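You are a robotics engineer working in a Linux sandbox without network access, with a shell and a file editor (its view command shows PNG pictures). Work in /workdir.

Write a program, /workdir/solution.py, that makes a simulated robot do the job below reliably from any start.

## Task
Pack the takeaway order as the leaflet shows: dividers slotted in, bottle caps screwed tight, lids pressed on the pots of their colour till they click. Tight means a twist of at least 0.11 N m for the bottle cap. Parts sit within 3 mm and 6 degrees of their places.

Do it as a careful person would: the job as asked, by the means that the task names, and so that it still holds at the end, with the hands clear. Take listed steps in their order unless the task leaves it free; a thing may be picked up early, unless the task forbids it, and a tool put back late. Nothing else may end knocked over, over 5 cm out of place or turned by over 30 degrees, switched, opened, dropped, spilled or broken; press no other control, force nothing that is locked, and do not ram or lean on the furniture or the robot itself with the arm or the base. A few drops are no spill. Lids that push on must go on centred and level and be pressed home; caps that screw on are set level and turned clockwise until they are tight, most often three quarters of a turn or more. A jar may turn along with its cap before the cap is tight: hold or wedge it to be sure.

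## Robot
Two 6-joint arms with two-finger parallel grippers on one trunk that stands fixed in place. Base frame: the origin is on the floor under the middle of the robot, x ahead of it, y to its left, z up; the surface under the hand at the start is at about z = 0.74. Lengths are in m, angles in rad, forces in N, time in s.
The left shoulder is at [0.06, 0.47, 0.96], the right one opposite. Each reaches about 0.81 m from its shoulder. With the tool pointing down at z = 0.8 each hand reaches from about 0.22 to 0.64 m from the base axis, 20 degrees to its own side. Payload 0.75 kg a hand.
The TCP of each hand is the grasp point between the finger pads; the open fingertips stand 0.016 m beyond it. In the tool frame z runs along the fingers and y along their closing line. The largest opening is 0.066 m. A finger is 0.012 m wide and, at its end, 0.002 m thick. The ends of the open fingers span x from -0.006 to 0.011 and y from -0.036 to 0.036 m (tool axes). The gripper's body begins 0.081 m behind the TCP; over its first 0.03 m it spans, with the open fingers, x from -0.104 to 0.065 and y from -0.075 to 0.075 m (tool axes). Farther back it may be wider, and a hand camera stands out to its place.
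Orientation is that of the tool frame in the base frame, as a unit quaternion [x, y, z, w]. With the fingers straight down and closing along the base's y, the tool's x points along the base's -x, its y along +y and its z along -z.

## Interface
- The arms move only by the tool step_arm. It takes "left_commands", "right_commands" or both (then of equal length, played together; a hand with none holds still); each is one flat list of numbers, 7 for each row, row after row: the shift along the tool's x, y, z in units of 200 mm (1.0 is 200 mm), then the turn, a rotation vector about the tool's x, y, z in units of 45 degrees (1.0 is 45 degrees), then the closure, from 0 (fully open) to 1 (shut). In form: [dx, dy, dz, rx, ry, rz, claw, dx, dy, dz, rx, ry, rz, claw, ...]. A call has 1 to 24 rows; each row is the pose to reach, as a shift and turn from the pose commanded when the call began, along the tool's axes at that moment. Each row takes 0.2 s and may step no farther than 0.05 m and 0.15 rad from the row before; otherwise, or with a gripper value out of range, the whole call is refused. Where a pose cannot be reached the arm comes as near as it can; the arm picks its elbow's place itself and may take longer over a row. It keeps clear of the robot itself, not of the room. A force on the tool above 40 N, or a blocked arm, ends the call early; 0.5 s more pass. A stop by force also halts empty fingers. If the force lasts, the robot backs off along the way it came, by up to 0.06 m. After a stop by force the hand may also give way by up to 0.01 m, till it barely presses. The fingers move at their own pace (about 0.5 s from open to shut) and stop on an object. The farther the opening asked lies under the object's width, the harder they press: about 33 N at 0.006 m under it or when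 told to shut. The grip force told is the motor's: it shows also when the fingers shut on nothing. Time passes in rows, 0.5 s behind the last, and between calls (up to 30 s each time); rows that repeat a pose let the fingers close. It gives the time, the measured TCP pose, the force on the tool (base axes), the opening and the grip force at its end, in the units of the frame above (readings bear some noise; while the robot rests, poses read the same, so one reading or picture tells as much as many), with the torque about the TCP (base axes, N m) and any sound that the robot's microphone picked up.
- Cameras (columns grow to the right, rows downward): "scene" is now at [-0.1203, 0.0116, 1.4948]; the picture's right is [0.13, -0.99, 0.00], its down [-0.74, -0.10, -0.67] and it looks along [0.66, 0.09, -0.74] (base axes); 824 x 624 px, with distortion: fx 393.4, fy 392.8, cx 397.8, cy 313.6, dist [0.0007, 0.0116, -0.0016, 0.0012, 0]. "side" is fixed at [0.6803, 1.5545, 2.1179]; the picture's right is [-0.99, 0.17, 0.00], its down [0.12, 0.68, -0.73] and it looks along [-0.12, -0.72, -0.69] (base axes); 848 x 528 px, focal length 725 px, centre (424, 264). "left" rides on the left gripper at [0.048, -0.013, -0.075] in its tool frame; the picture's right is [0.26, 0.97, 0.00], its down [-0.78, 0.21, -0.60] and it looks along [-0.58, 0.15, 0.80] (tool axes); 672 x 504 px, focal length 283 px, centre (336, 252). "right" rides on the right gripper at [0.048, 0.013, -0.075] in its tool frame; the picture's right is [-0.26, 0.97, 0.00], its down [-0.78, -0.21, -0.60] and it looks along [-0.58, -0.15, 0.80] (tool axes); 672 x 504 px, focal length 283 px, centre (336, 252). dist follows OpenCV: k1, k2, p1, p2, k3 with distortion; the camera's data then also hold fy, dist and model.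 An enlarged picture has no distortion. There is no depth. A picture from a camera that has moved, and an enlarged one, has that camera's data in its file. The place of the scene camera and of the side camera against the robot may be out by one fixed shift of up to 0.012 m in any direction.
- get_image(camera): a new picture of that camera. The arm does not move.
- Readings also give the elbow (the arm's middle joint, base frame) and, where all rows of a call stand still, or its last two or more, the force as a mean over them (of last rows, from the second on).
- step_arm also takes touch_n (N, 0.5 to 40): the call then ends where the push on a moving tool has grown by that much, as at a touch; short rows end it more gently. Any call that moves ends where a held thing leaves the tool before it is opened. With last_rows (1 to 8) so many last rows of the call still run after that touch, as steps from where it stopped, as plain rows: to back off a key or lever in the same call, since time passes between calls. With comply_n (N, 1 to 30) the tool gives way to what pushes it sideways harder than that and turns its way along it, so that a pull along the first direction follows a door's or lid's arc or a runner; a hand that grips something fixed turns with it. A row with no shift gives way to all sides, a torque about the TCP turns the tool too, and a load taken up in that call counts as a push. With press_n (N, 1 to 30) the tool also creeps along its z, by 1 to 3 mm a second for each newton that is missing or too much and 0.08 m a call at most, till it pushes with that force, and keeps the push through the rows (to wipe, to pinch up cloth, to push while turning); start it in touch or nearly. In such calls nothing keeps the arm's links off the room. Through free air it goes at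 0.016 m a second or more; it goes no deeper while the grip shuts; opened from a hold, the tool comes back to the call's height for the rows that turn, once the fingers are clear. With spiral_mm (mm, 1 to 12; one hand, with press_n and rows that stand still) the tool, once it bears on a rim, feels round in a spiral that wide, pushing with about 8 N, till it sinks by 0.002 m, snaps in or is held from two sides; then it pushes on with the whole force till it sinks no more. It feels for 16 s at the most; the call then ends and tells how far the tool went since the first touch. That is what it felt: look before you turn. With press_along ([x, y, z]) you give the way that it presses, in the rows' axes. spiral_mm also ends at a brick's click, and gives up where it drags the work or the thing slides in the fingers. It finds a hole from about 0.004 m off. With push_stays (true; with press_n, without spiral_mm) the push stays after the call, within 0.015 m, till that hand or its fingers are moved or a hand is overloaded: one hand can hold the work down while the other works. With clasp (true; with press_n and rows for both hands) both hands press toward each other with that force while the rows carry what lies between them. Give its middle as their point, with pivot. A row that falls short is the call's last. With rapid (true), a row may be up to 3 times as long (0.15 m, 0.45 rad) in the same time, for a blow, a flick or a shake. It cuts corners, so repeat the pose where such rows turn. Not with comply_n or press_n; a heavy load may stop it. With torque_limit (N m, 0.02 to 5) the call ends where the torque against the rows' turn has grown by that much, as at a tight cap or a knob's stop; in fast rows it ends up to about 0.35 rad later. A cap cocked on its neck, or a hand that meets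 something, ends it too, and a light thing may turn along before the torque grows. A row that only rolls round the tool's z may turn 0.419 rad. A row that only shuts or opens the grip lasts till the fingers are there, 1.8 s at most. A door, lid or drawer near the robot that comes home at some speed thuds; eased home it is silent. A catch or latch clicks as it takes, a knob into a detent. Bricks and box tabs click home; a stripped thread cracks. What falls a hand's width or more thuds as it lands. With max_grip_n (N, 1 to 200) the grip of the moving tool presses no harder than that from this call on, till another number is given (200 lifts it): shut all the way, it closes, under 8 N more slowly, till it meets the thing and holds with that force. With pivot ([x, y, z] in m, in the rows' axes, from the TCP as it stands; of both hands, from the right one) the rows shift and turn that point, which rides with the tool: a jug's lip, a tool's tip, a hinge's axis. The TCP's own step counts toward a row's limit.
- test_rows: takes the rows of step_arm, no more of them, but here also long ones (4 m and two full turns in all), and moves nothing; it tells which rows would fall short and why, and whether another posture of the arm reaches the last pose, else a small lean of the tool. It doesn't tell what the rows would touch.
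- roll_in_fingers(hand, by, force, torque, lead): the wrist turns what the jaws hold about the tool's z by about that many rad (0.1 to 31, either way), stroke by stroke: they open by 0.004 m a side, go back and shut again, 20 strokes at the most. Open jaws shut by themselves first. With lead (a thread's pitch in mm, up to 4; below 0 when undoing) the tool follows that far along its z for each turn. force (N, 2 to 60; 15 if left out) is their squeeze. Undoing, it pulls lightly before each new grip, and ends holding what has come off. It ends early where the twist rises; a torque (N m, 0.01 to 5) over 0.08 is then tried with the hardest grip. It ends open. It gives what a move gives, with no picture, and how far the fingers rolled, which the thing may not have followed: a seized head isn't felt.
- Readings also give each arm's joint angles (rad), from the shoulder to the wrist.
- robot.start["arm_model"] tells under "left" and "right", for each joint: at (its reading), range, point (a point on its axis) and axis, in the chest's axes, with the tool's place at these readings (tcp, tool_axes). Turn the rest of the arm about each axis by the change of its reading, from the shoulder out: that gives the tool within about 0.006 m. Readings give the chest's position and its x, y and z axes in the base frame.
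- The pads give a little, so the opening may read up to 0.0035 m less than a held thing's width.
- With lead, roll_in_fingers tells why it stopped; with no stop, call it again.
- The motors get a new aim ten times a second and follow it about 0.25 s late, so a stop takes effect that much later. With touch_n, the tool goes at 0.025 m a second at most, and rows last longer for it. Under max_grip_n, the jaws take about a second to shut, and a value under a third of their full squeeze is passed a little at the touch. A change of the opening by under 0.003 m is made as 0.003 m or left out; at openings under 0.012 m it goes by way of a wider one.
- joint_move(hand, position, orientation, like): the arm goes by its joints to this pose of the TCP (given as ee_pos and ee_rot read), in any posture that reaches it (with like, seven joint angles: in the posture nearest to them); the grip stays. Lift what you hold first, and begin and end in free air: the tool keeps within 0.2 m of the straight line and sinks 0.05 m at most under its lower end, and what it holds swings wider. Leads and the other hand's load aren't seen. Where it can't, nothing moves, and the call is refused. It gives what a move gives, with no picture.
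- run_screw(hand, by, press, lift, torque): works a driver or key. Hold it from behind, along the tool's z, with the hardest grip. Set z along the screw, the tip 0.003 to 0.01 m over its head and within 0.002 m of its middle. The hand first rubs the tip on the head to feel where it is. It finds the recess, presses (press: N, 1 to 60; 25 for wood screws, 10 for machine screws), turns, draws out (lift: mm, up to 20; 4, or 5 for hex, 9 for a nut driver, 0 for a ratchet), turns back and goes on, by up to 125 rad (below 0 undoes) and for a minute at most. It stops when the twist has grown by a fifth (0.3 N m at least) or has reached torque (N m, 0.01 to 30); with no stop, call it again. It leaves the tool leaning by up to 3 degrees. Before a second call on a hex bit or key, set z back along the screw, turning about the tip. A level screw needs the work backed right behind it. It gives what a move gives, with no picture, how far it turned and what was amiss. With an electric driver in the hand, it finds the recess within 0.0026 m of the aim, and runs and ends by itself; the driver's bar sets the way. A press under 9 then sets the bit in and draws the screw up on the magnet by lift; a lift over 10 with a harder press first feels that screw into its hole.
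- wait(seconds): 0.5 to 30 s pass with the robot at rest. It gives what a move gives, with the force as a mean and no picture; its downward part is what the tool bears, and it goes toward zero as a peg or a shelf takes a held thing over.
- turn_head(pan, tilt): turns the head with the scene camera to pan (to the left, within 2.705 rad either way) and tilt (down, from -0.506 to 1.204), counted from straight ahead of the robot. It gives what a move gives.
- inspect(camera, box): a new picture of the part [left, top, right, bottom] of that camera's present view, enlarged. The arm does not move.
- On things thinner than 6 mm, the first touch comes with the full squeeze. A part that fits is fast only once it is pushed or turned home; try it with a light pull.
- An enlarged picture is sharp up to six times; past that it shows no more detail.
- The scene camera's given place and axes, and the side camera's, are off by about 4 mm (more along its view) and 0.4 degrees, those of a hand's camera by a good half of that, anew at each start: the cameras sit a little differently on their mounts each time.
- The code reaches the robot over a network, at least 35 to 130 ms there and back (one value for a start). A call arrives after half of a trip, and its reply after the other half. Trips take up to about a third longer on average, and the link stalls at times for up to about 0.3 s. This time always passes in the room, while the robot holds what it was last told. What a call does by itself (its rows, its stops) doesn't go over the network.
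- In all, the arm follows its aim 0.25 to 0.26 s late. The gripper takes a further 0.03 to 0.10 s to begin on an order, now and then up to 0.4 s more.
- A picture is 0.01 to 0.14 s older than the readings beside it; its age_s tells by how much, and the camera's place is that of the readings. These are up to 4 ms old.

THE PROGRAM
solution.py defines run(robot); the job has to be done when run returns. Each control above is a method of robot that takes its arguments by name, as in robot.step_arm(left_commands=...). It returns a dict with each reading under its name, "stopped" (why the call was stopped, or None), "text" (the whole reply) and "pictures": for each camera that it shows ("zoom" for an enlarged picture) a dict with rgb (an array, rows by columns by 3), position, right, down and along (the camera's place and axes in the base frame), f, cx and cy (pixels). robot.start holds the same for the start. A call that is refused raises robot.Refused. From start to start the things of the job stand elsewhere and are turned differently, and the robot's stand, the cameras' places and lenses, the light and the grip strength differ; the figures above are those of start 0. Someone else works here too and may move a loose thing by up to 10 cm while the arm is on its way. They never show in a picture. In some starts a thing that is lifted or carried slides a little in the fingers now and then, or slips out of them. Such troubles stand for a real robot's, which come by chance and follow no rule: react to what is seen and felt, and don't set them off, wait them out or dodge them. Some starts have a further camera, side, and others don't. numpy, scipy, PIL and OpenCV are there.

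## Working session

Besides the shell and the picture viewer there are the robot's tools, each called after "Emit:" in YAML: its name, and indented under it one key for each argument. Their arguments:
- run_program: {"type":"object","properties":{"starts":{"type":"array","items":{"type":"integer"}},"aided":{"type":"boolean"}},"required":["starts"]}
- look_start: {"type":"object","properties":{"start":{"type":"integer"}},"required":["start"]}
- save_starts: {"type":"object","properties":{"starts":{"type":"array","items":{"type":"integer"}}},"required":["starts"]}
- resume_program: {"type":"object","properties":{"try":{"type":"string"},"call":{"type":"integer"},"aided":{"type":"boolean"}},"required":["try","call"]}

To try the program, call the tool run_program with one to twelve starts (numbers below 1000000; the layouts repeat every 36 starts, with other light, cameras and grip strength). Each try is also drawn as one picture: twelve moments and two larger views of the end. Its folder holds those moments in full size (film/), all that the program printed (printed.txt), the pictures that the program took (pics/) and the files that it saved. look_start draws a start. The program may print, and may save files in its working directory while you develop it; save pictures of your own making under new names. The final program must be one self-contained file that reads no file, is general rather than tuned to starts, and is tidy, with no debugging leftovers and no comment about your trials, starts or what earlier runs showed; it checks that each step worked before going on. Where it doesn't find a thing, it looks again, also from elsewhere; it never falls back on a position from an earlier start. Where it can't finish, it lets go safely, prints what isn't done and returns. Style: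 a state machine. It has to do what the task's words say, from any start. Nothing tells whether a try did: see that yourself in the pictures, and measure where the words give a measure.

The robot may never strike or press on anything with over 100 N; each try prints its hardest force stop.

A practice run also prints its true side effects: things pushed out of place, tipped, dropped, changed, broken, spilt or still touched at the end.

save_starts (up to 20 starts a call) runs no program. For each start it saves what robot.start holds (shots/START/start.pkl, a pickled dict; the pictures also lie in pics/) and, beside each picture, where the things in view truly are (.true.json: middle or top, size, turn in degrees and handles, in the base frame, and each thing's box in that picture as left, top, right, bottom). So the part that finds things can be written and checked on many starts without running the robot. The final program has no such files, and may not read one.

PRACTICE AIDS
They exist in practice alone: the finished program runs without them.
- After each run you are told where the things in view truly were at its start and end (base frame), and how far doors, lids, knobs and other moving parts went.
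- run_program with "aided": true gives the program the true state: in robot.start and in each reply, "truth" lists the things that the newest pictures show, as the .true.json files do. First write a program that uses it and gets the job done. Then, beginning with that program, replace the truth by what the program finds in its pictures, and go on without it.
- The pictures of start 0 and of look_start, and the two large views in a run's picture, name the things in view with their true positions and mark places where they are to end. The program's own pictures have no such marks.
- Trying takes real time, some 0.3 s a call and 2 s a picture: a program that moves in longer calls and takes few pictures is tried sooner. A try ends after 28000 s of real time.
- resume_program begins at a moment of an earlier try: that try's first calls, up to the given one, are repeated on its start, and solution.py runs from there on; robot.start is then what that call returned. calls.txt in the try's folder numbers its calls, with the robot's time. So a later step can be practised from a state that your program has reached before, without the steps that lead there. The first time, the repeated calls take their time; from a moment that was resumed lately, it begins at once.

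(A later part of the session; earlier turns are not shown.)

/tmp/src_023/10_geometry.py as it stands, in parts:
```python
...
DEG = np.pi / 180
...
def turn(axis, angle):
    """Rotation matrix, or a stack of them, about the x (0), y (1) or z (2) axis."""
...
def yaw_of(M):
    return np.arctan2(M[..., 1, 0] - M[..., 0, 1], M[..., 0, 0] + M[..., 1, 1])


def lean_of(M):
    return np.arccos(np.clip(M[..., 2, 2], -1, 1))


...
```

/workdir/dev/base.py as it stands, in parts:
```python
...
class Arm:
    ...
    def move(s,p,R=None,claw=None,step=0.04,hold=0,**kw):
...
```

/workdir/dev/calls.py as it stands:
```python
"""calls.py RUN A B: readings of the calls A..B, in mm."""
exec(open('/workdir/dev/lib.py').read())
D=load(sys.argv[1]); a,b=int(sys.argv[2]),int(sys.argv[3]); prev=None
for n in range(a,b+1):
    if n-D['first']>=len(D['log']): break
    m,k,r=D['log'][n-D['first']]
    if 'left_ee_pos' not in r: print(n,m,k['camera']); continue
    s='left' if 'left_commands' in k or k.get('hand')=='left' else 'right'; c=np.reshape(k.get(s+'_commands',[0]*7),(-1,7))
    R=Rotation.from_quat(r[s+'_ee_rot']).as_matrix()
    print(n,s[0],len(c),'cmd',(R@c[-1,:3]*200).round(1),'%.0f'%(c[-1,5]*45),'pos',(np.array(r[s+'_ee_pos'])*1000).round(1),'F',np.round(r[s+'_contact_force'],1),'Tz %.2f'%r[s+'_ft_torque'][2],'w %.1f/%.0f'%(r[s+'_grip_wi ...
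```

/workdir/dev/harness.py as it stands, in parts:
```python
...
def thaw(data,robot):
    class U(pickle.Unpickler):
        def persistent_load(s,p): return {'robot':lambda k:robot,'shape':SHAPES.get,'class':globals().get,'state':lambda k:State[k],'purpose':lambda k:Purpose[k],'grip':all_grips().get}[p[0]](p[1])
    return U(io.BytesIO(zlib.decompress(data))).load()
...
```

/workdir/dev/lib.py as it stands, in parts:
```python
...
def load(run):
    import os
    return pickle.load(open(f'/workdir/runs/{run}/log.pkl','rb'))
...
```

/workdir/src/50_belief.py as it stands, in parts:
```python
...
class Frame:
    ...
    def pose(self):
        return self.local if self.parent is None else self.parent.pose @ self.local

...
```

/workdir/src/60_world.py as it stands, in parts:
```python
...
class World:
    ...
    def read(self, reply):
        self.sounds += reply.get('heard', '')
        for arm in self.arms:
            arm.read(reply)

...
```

View /tmp/a.png

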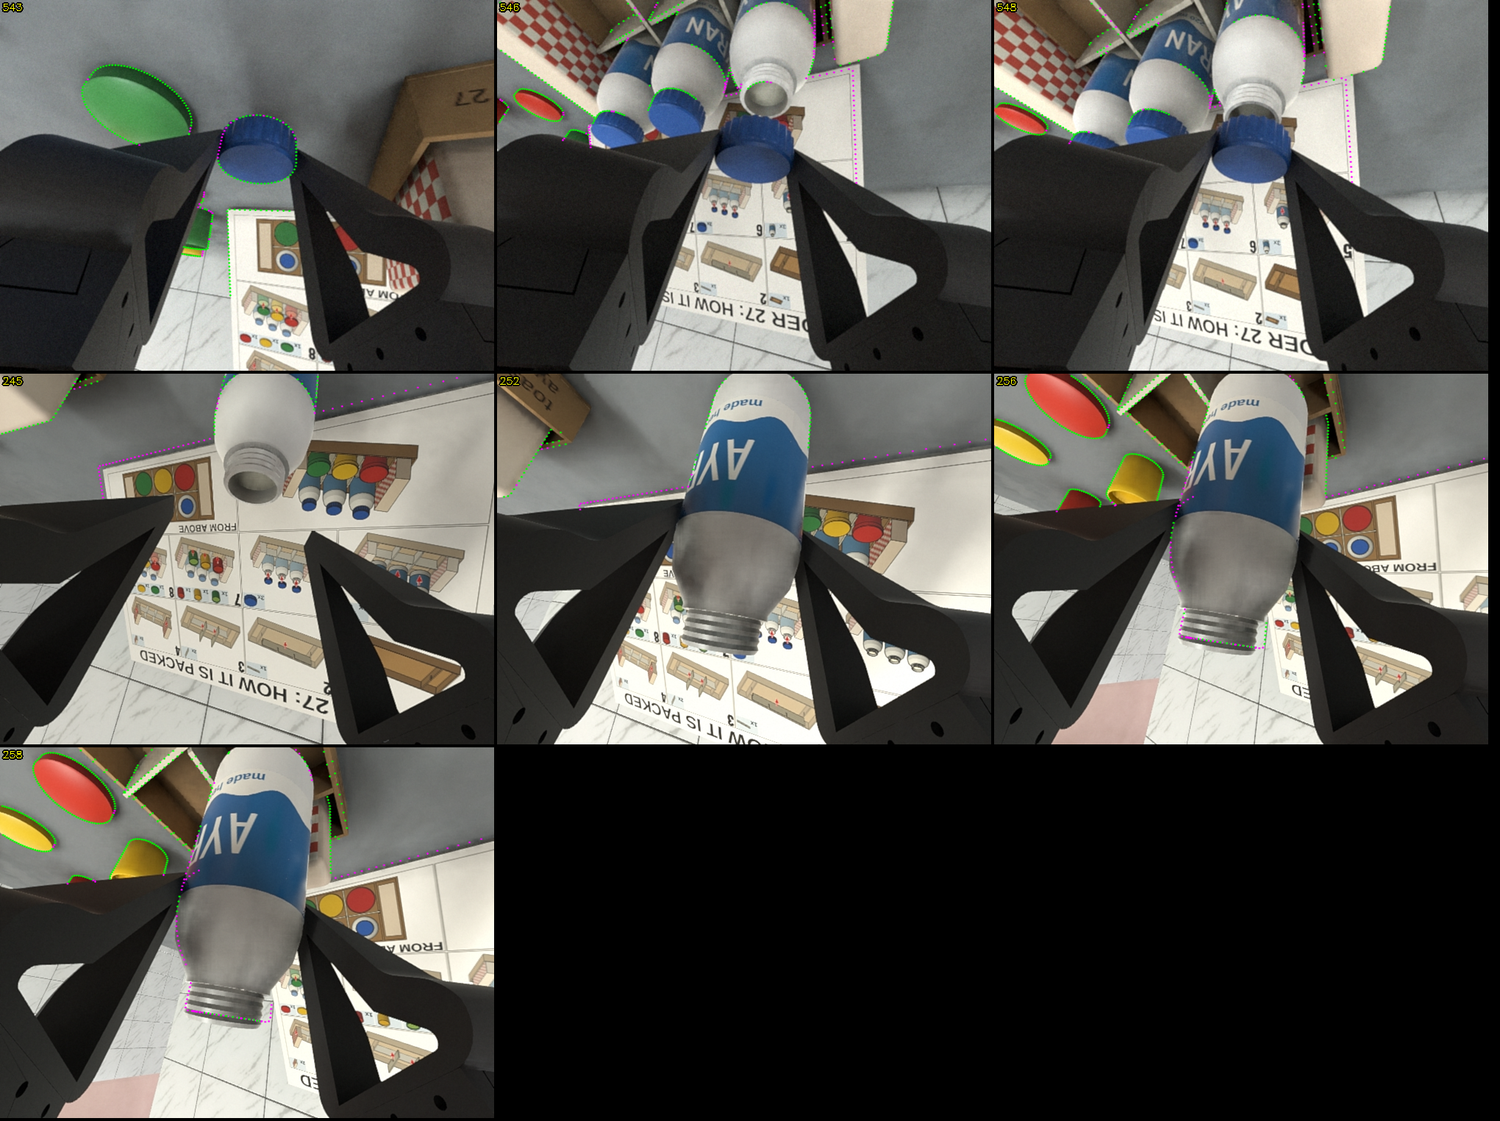

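```bash
cd /workdir && export OMP_NUM_THREADS=1 OPENBLAS_NUM_THREADS=1 && python3 dev/calls.py 026_start51 253 271 | cut -c1-150; python3 - <<'E'
exec(open('/workdir/dev/lib.py').read())
D=load('026_start51')
for n in (256,258,272,273):
    r=D['log'][n][2]
    if 'truth' in r: print(n,[(x['name'][:9],x['centre'],x['yaw'],x['tilt']) for x in r['truth'] if norm(np.array(x['centre'])-[.54,-.03,.8])<.13])
j=thaw([m for m in D['marks'] if m[0]==260][0][2],None); a=j.move.arm
print(a.name,a.reading,(a.pose[:3,3]*1000).round(),lean_of(a.pose@pose(turn(0,np.pi)))/DEG,'leaflet',(j.world.leaflet.position*1000).round(),yaw_of(j.world.leaflet.pose)/DEG)
print(np.reshape(D['log'][261][1]['left_commands'],(-1,7))[:6,:6].round(3)*[200,200,200,45,45,45])
E
```

```text
253 l 12 cmd [-143.6 -112.9   54.9] 14 pos [538.6 -23.3 919.9] F [-1.9  1.8  0.8] Tz -0.02 w 53.4/22   
254 get_image left
255 l 6 cmd [  6.2   1.4 -47.3] -1 pos [545.5 -24.5 878.2] F [0.3 0.  0.5] Tz -0.02 w 53.4/22   
256 get_image left
257 l 1 cmd [-0.8 -7.4  6. ] 1 pos [545.1 -27.6 877.5] F [-19.2  20.1  -3.2] Tz 0.01 w 53.4/22   
258 get_image left
259 l 2 cmd [1.3 0.3 7.9] -0 pos [546.1 -29.5 883.8] F [ 2.8 -3.   0.9] Tz -0.01 w 53.4/22   
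260 l 1 cmd [-0. -0.  0.] -0 pos [546.1 -29.5 883.7] F [ 4.1 -3.7  0.7] Tz -0.06 w 53.4/22   
261 l 3 cmd [-9.9  9.2 47.1] 0 pos [538.8 -23.7 867. ] F [-17.8  16.2  -4.5] Tz 0.02 w 53.4/23 stopped in row 3 (left hand): the force on the tool pas
262 l 1 cmd [-0.  0. -0.] -0 pos [539.  -23.7 867.5] F [-19.6  18.4  -3.4] Tz 0.01 w 53.4/23   {'stops so far': '1, the hardest at 40 N'}
263 l 1 cmd [ 0. -0. -0.] 0 pos [539.  -23.7 867.6] F [-18.6  18.5  -3.4] Tz 0.03 w 53.4/22   {'stops so far': '1, the hardest at 40 N'}
264 l 3 cmd [-6.   6.3 51.2] 0 pos [531.6 -16.5 863.8] F [-17.7  17.4  -2. ] Tz 0.03 w 53.4/22 stopped in row 3 (left hand): the force on the tool pas
265 l 1 cmd [ 0. -0.  0.] 0 pos [531.8 -16.7 864.1] F [-18.7  17.1  -1.6] Tz 0.00 w 53.4/23   {'stops so far': '2, the hardest at 40 N'}
266 l 1 cmd [-0. -0.  0.] 0 pos [531.9 -16.7 864.2] F [-17.   17.1  -1.2] Tz -0.01 w 53.4/23   {'stops so far': '2, the hardest at 40 N'}
267 l 3 cmd [-3.2  3.3 46.4] 0 pos [528.4 -12.8 865.3] F [-11.1  10.1  -0.5] Tz 0.02 w 53.4/23 stopped in row 3 (left hand): the force on the tool pas
268 l 1 cmd [-0.  0.  0.] -0 pos [528.3 -12.9 864.5] F [-14.   12.5  -1.5] Tz 0.03 w 53.4/23   {'stops so far': '3, the hardest at 40 N'}
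269 l 1 cmd [-0. -0.  0.] 0 pos [528.3 -12.9 864.4] F [-13.9  13.3  -0.5] Tz 0.04 w 53.4/22   {'stops so far': '3, the hardest at 40 N'}
270 l 3 cmd [-1.9  1.9 46.4] 0 pos [524.2  -8.3 884.5] F [  2.1  -1.  -10.2] Tz 0.01 w 53.4/22   {'stops so far': '3, the hardest at 40 N'}
271 l 24 cmd [-204.8  468.9   73.5] -40 pos [707.9 465.6 964. ] F [21.1  1.  -2.1] Tz 0.05 w 53.4/23   {'stops so far': '3, the hardest at 40 N'}
256 [('takeaway ', [0.475, -0.064, 0.757], 177.0, 0), ('long divi', [0.475, -0.064, 0.762], 177.0, 0), ('short div', [0.508, -0.065, 0.762], -93.0, 0), ('short div', [0.443, -0.062, 0.762], -92.0, 0), ('ayran bot', [0.545, -0.036, 0.857], 110.0, 1), ('wrapped t', [0.592, -0.07, 0.783], -93.0, 0)]
258 [('takeaway ', [0.475, -0.064, 0.757], 177.0, 0), ('long divi', [0.475, -0.064, 0.762], 177.0, 0), ('short div', [0.508, -0.065, 0.762], -93.0, 0), ('short div', [0.443, -0.062, 0.762], -92.0, 0), ('ayran bot', [0.546, -0.038, 0.856], 110.0, 4), ('wrapped t', [0.592, -0.07, 0.783], -93.0, 0)]
272 [('takeaway ', [0.475, -0.064, 0.757], 177.0, 0), ('long divi', [0.474, -0.063, 0.762], 177.0, 0), ('short div', [0.507, -0.065, 0.762], -79.0, 0), ('short div', [0.442, -0.062, 0.762], -92.0, 0), ('wrapped t', [0.592, -0.07, 0.783], -93.0, 0)]
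273 [('takeaway ', [0.475, -0.064, 0.757], 177.0, 0), ('long divi', [0.474, -0.063, 0.762], 177.0, 0), ('short div', [0.507, -0.065, 0.762], -79.0, 0), ('short div', [0.442, -0.062, 0.762], -92.0, 0), ('wrapped t', [0.592, -0.07, 0.783], -93.0, 0)]
left [ 0.7732  1.0736  0.4877  0.1051  1.0298 -0.056 ] [545. -37. 882.] 32.8598856506849 leaflet [698.  51. 740.] -88.01656017911142
[[ -6.8    -1.4   -17.     -0.     -0.675   0.045]
 [ -9.4    -3.4   -36.8     0.     -0.315   0.045]
 [-11.4    -4.4   -47.4     0.045  -0.315   0.09 ]]
```

```bash
cd /workdir && export OMP_NUM_THREADS=1 OPENBLAS_NUM_THREADS=1 && grep -n -B14 -A3 -m1 TROUBLE runs/026_start44/notes.txt | cut -c1-130; python3 dev/calls.py 026_start44 186 197 | cut -c1-150
```

```text
25- 115  146.1 CHECK short divider err [0.  0.1 0.3 0.  0.2 0.3] fit 82/87
26- 115  146.1 CHOOSE toast BRING left span 0 cost 3.5 lean 15 off 24 
27- 120  154.4 APPROACH toast  fit 102/107
28- 126  162.4 GRIP toast open 27.7 inhand [ 0.7  0.  -1.2 -0.3  1.9  0.7] fit 71/87
29- 135  172.8 CARRY toast err [ 2.4  1.9 46.7  0.2 -0.5 -0.1] fit 59/85
30- 147  185.6 SET toast err [ 1.6  0.6  1.3  0.1 -0.4 -0.1] fit 59/85
31- 149  188.1 RELEASE toast  fit 59/85
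32- 150  188.1 CHECK toast err [-0.   0.9  0.7  0.2  0.1 -0.2] fit 100/103
33- 150  188.1 CHOOSE toast TIP left span 0 cost 20.0 lean 43 off 16 RELAY
34- 157  205.4 APPROACH toast  fit 72/74
35- 161  211.0 GRIP toast open 48.6 inhand [-900.4  649.9  -99.1  -75.5 -121.1  -36.8] fit 73/75
36- 167  215.6 TIP toast open 28.9 fit 69/82
37- 167  215.6 CHOOSE toast BRING left span 0 cost 0.3 lean 11 off 12 
38- 185  232.6 CARRY toast err [-30.5 -10.3  52.3   0.8  -3.9   0.2] fit 64/100
39: 192  248.4 TROUBLE
40- 192  248.4 SET toast err [-25.8 -10.6  47.7   1.1  -4.8   0. ] fit 64/100
41- 194  250.3 RECOVER toast  fit 64/100
42- 194  250.3 TROUBLE
186 l 6 cmd [-0.  -0.8 -3.3] 0 pos [349.5  53.6 869.1] F [-16.   27.8  11.3] Tz -0.15 w 27.7/6   
187 l 6 cmd [-0.3 -0.2  0. ] 0 pos [347.6  54.8 859.4] F [-3.   5.3  6.8] Tz 0.02 w 27.7/7   
188 l 6 cmd [-0.  0.  0.] -0 pos [347.6  55.  859.2] F [-4.1  7.2  7. ] Tz -0.02 w 27.7/6   
189 l 6 cmd [-0.  0.  0.] 0 pos [347.8  53.5 864.3] F [-10.2  16.8   9.3] Tz 0.01 w 27.7/7   
190 l 6 cmd [-0.  0.  0.] 0 pos [347.4  54.7 861.9] F [-15.1  26.1   8. ] Tz -0.05 w 27.7/7   
191 l 6 cmd [-0.  0.  0.] -0 pos [347.2  55.2 859. ] F [-4.   5.9  7. ] Tz 0.08 w 27.7/7   
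192 l 12 cmd [  0.9  -1.7 -11. ] -0 pos [348.6  51.9 859.6] F [-3.5  7.5  0.4] Tz -0.01 w 27.7/7 stopped in row 12 (left hand): the force on the tool 
193 l 1 cmd [-0. -0. -0.] -0 pos [348.7  51.8 861.1] F [-7.4 13.8 -0.1] Tz -0.06 w 27.7/7   {'stops so far': '1, the hardest at 40 N'}
194 l 1 cmd [0. 0. 0.] 0 pos [348.8  51.8 861.3] F [-8.3 13.3  0.7] Tz -0.06 w 27.7/7   {'stops so far': '1, the hardest at 40 N'}
195 l 1 cmd [-0. -0.  0.] -0 pos [348.8  51.7 861.4] F [-7.3 12.1  0.8] Tz -0.04 w 27.7/7   {'stops so far': '1, the hardest at 40 N'}
196 l 1 cmd [0. 0. 0.] 0 pos [348.8  51.7 861.5] F [-7.  12.3  0.6] Tz -0.03 w 27.7/7   {'stops so far': '1, the hardest at 40 N'}
197 l 1 cmd [0. 0. 0.] 0 pos [348.8  51.6 861.6] F [-6.5 11.   0.6] Tz -0.04 w 27.7/7   {'stops so far': '1, the hardest at 40 N'}
```

```bash
cd /workdir; wc -l src/*.py; cat src/10_geometry.py src/20_shapes.py
```

```text
   150 src/10_geometry.py
   148 src/20_shapes.py
   332 src/30_vision.py
    75 src/40_kinematics.py
   132 src/50_belief.py
   218 src/55_arm.py
   282 src/60_world.py
   173 src/70_planning.py
   316 src/75_order.py
   581 src/80_job.py
  2407 total
"""Packs the takeaway order into its carrier, in the order of the leaflet.

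Every part has a small geometric model. The edges of these models are fitted to the pictures, and one Kalman
filter keeps the poses of the parts, the cameras' mounts and the errors of the arms' joints. A planner chooses arm,
grasp and path. A state machine takes each part through find, pick, carry, set, fasten and check.
"""
import functools
import itertools
from dataclasses import dataclass, replace
from enum import Enum, auto

import cv2
import numpy as np
from numpy.linalg import inv, norm
from scipy.spatial import ConvexHull
from scipy.spatial.transform import Rotation

MM = 1e-3
DEG = np.pi / 180
TABLE = 0.74


# ---------------------------------------------------------------------------------------------------- geometry

def turn(axis, angle):
    """Rotation matrix, or a stack of them, about the x (0), y (1) or z (2) axis."""
    angle = np.asarray(angle, float)
    i, j = (axis + 1) % 3, (axis + 2) % 3
    R = np.zeros(angle.shape + (3, 3))
    R[..., axis, axis] = 1
    R[..., i, i] = R[..., j, j] = np.cos(angle)
    R[..., j, i] = np.sin(angle)
    R[..., i, j] = -np.sin(angle)
    return R


def pose(R=np.eye(3), p=(0, 0, 0)):
    R, p = np.asarray(R, float), np.asarray(p, float)
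    M = np.zeros(np.broadcast_shapes(R.shape[:-2], p.shape[:-1]) + (4, 4))
    M[..., :3, :3], M[..., :3, 3], M[..., 3, 3] = R, p, 1
    return M


def shift(x=0.0, y=0.0, z=0.0):
    return pose(p=np.stack(np.broadcast_arrays(x, y, z), -1))


def upright(p, yaw=0.0):
    return pose(turn(2, yaw), p)


def spin(yaw):
    return pose(turn(2, yaw))


def level(M):
    return upright(M[:3, 3], yaw_of(M))


def yaw_of(M):
    return np.arctan2(M[..., 1, 0] - M[..., 0, 1], M[..., 0, 0] + M[..., 1, 1])


def lean_of(M):
    return np.arccos(np.clip(M[..., 2, 2], -1, 1))


def wrap(angle, period=2 * np.pi):
    return (angle + period / 2) % period - period / 2


def from_twist(x):
    return pose(Rotation.from_rotvec(x[..., 3:]).as_matrix(), x[..., :3])


def to_twist(M):
    return np.concatenate([M[..., :3, 3], Rotation.from_matrix(M[..., :3, :3]).as_rotvec()], -1)


def adjoint(M):
    R = M[:3, :3]
    return np.block([[R, np.cross(M[:3, 3], R.T).T], [np.zeros((3, 3)), R]])


def carry(M, X):
    """Points X moved by the pose M, or by each of a stack of poses."""
    X = np.asarray(X, float)
    if X.ndim == 1:
        return M[..., :3, :3] @ X + M[..., :3, 3]
    return X @ np.swapaxes(M[..., :3, :3], -1, -2) + M[..., None, :3, 3]


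def box(xs, ys, zs):
    """Corners of a box whose extents are given in millimetres."""
    return np.array(list(itertools.product(xs, ys, zs))) * MM


def rings(profile, count=24):
    """Points of a body of revolution whose (radius, height) pairs are given in millimetres."""
    a = np.arange(count) * 2 * np.pi / count
    return np.concatenate([np.c_[r * np.cos(a), r * np.sin(a), np.full(count, z)] for r, z in profile]) * MM


def skin(corners, spacing):
    """Points spread over the surface of the convex hull of some corners."""
    points = []
    for a, b, c in corners[ConvexHull(corners).simplices]:
        n = int(np.ceil(2 * max(norm(a - b), norm(b - c), norm(c - a)) / spacing))
        i, j = np.triu_indices(n + 1)
        points.append((np.outer(i, a) + np.outer(j - i, b) + np.outer(n - j, c)) / n)
    points = np.concatenate(points)
    outermost = np.argsort(-norm(points - corners.mean(0), axis=1))
    points = np.concatenate([corners, points[outermost]])
    return points[np.unique(np.floor(points / spacing), axis=0, return_index=True)[1]]


class Body:
    """A union of convex parts, each kept as the planes that bound it."""

    def __init__(self, *parts):
        self.parts = parts
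        planes = [np.unique(ConvexHull(part).equations.round(5), axis=0) for part in parts]
        self.starts = np.cumsum([0] + [len(p) for p in planes[:-1]])
        planes = np.concatenate(planes)
        self.normals, self.offsets = planes[:, :3].T, planes[:, 3]
        self.corners = np.concatenate(parts)
        self.low, self.high = self.corners.min(0), self.corners.max(0)
        self.middle, self.radius = (self.low + self.high) / 2, norm(self.high - self.low) / 2

    def distance(self, X, far=0.03):
        """A lower bound on the distance of each point, negative inside and at most `far`."""
        result = np.full(X.shape[:-1], far)
        near = np.all((X > self.low - far) & (X < self.high + far), -1)
        if near.any():
            depth = np.maximum.reduceat(X[near] @ self.normals + self.offsets, self.starts, 1)
            result[near] = np.minimum(depth.min(1), far)
        return result

    def hides(self, eye, X, behind=False):
        """Whether the body lies on the line from the eye to each point, or also on its continuation."""
        ray = eye - X
        result = np.zeros(len(X), bool)
        near = norm(np.cross(self.middle - X, ray), axis=1) < self.radius * norm(ray, axis=1)
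        if near.any():
            rate = ray[near] @ self.normals + 1e-12
            t = -(X[near] @ self.normals + self.offsets + 0.3 * MM) / rate
            enter = np.maximum.reduceat(np.where(rate < 0, t, -np.inf), self.starts, 1)
            leave = np.minimum.reduceat(np.where(rate > 0, t, np.inf), self.starts, 1)
            result[near] = ((enter < leave) & (enter < 1) & ((leave > 0) | behind)).any(1)
        return result


# ------------------------------------------------------------------------------------------------------ shapes
# A shape's origin is the middle of its foot, with z up and x along its length. Sizes are in millimetres.
# A visible edge names the colour channel that rises across it, towards its `inward` side.

LIGHT, WARM, BLUE, RED, YELLOW, GREEN, DARK, ANY = range(8)


def line(a, b, inward, channel, spacing=5.0):
    """Edge samples along a straight line, as rows of point, tangent, inward direction and channel."""
    a, b = np.array(a, float), np.array(b, float)
    count = max(2, int(norm(b - a) / spacing))
    t = (np.arange(count)[:, None] + 0.5) / count
    rest = np.r_[(b - a) / norm(b - a), inward, channel]
    return np.c_[(a + t * (b - a)) * MM, np.tile(rest, (count, 1))]


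def circle(radius, height, outward, up, channel, count=40):
    """Edge samples round the z axis; the channel rises along the given mix of outward and up."""
    a = np.arange(count) * 2 * np.pi / count
    c, s, one = np.cos(a), np.sin(a), np.ones(count)
    return np.c_[radius * MM * c, radius * MM * s, height * MM * one, -s, c, 0 * one,
                 outward * c, outward * s, up * one, channel * one]


def rounded_box(length, width, height, radius):
    steps = np.linspace(0, np.pi / 2, 4)
    ball = np.array([[np.cos(a) * np.cos(b), np.sin(a) * np.cos(b), np.sin(b)] for a in steps for b in steps])
    octant = np.unique((np.array([length, width, height]) / 2 - radius + radius * ball).round(6), axis=0)
    corners = np.concatenate([octant * signs for signs in itertools.product((1, -1), repeat=3)])
    return (corners + [0, 0, height / 2]) * MM


@dataclass(eq=False)
class Shape:
    body: Body
    colour: str
    outlines: tuple = ()        # convex point sets, each with (lowest z, highest z, channel) bands of its outline
    edges: np.ndarray = None
    round: bool = False
    probes: np.ndarray = None   # points that show the shape's colour from wherever they are seen
    halo: np.ndarray = None     # points beside it that don't
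    vagueness: float = 1.0      # how much less than usual its edges are to be trusted

    def __post_init__(self):
        self.size = self.body.high - self.body.low
        self.skin = skin(self.body.corners, max(10 * MM, self.body.radius / 10))
        if self.probes is None:
            shell = skin(self.body.corners, self.body.radius / 2.2)
            inwards = self.body.middle - shell
            self.probes = shell + 3.5 * MM * inwards / norm(inwards, axis=1)[:, None]


def whole(channel):
    return ((-1000, 1000, channel),)


def turned_shape(profile, colour, channel, edges=None):
    return Shape(Body(rings(profile)), colour, ((rings(profile, 72), whole(channel)),), edges, True)


def carrier_shape():
    x, y, z, wall, inner = 138, 66.5, 34, 3, 96
    parts, edges = [box((-x, x), (-y, y), (0, FLOOR / MM))], []
    for s in (1, -1):
        parts += [box((-x, x), (s * y, s * (y - wall)), (0, z)), box((s * x, s * (x - wall)), (-y, y), (0, z))]
        edges += [line((-x + 4, s * y, z), (x - 4, s * y, z), (0, -s, 0), WARM, 7),
                  line((-inner + 4, s * (y - wall), z), (inner - 4, s * (y - wall), z), (0, s, 0), WARM, 7),
                  line((s * x, -y + 4, z), (s * x, y - 4, z), (-s, 0, 0), WARM, 6),
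                  line((s * (x - wall), -y + 6, z), (s * (x - wall), y - 6, z), (s, 0, 0), WARM, 6)]
        for u in (1, -1):
            parts.append(box((s * inner, s * (inner + wall)), (u * 1.9, u * y), (0, z)))
            edges += [line((s * inner, u * 6, z), (s * inner, u * (y - 6), z), (s, 0, 0), WARM, 6),
                      line((s * (inner + wall), u * 6, z), (s * (inner + wall), u * (y - 6), z), (-s, 0, 0), WARM, 6)]
    return Shape(Body(*parts), 'card', (), np.concatenate(edges))


def divider_shape(half, foot, top_slots):
    """A plate whose lower part is `foot` long from the middle, with slots from above or else one from below."""
    h, t, slot, step = 38, 1.5, 1.9, 16
    ends = [-half, *np.add.outer(top_slots, [-3.5, 3.5]).ravel(), half]
    edges = []
    for s in (1, -1):
        edges += [line((a + 1, s * t, h), (b - 1, s * t, h), (0, -s, 0), LIGHT, 4) for a, b in zip(ends[::2], ends[1::2])]
        for u in (1, -1):
            edges += [line((u * half, s * t, step + 2), (u * half, s * t, h - 1), (1, 0, 0), ANY, 2.5),
                      line((u * foot, s * t, 4), (u * foot, s * t, step - 1), (1, 0, 0), ANY, 2.5),
                      line((u * 6, s * t, 0), (u * (foot - 4), s * t, 0), (0, 0, 1), ANY, 7)]
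            edges += [line((x + u * slot, s * t, 21), (x + u * slot, s * t, 35), (1, 0, 0), ANY, 3.5) for x in top_slots]
            if not top_slots:
                edges.append(line((u * slot, s * t, 3), (u * slot, s * t, 17), (1, 0, 0), ANY, 3.5))
    body = Body(box((-half, half), (-t, t), (step, h)), box((-foot, foot), (-t, t), (0, step + 1)))
    return Shape(body, 'board', (), np.concatenate(edges))


def bottle_shape():
    belly = [(24, 0.8), (26.4, 2), (27.1, 4.5), (27.1, 78), (26.5, 85), (25, 92), (22.1, 99), (17.2, 106.3)]
    neck = [(15, 108), (15, 119), (14.4, 120)]
    outlines = ((rings(belly, 72), ((-1, 26, LIGHT), (40, 75, BLUE), (79, 105, LIGHT))),
                (rings(neck, 72), ((110, 121, LIGHT),)))
    edges = np.concatenate([circle(27, 76, 0, -1, BLUE, 60), circle(12.1, 120, 1, 0, LIGHT)])
    return Shape(Body(rings([(24, 0)] + belly[2:4] + belly[5:]), rings([(15, 106), (15, 120)])),
                 'bottle', outlines, edges, True)


def toast_shape():
    core = np.concatenate([box((-56, 56), (-10.5, 10.5), (4, 76)), box((-52, 52), (-14.5, 14.5), (4, 76)),
                           box((-52, 52), (-10.5, 10.5), (0, 80))])
    return Shape(Body(core), 'toast', ((rounded_box(111.6, 28.6, 79.2, 4) + [0, 0, 0.6 * MM], whole(WARM)),))


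def rack_shape():
    base = box((-85, 85), (-55, 55), (0, 7))
    body = Body(base, box((-50, -40), (-52, 52), (0, 20)), box((40, 50), (-52, 52), (0, 20)))
    return Shape(body, 'rack', ((base, whole(BLUE)),), probes=box(range(-81, 82, 27), range(-51, 52, 17), [5]),
                 vagueness=3.0)


def leaflet_shape():
    half, foot, top = 208, (0, 5), (150, 266)
    edges = [line((-half, *foot), (half, *foot), (0, 1, 1), LIGHT, 7)]
    edges += [line((s * half, *foot), (s * half, 60, 109), (-s, 0, 0), LIGHT, 5) for s in (1, -1)]
    corners = np.array([(s * half, y, z) for s in (1, -1) for y, z in (foot, top, (195, 0), (0, 0))]) * MM
    across = np.linspace(5 - half, half - 5, 16)
    probes = np.concatenate([box(across, [y], [z]) for y, z in ((4, 12), (20, 40), (40, 75))])
    halo = np.concatenate([box(across, [-8], [0]), box((-half - 8, half + 8), (0, 10, 20, 30), [15])])
    return Shape(Body(corners), 'paper', (), np.concatenate(edges), probes=probes, halo=halo)


FLOOR = 3 * MM
SAUCES = {'red': RED, 'yellow': YELLOW, 'green': GREEN}
SHAPES = {
    'carrier': carrier_shape(),
    'leaflet': leaflet_shape(),
    'rack': rack_shape(),
    'long divider': divider_shape(99, 95.5, (-32.5, 32.5)),
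    'short divider': divider_shape(63, 63, ()),
    'toast': toast_shape(),
    'bottle': bottle_shape(),
    'cap': turned_shape([(17.4, 0), (18, 2.3), (18.1, 13), (17.4, 14.6)], 'blue', BLUE),
    **{c + ' pot': turned_shape([(23.3, 0.3), (26.15, 50), (25.7, 51.6)], c, ch) for c, ch in SAUCES.items()},
    **{c + ' lid': turned_shape([(29.1, 0), (29.4, 8.5), (28.4, 9.9)], c, ch) for c, ch in SAUCES.items()},
}
# Colours against which a shape's edges can't be told.
ALIKE = {'card': ('toast',), 'board': ('toast', 'bottle', 'paper'), 'toast': ('toast', 'paper', 'yellow', 'red'),
         'bottle': ('bottle', 'toast', 'paper', 'board'), 'paper': (), 'rack': (), 'blue': ('blue', 'rack', 'paper'),
         'red': ('red', 'paper'), 'yellow': ('yellow', 'paper'), 'green': ('green', 'paper')}
```

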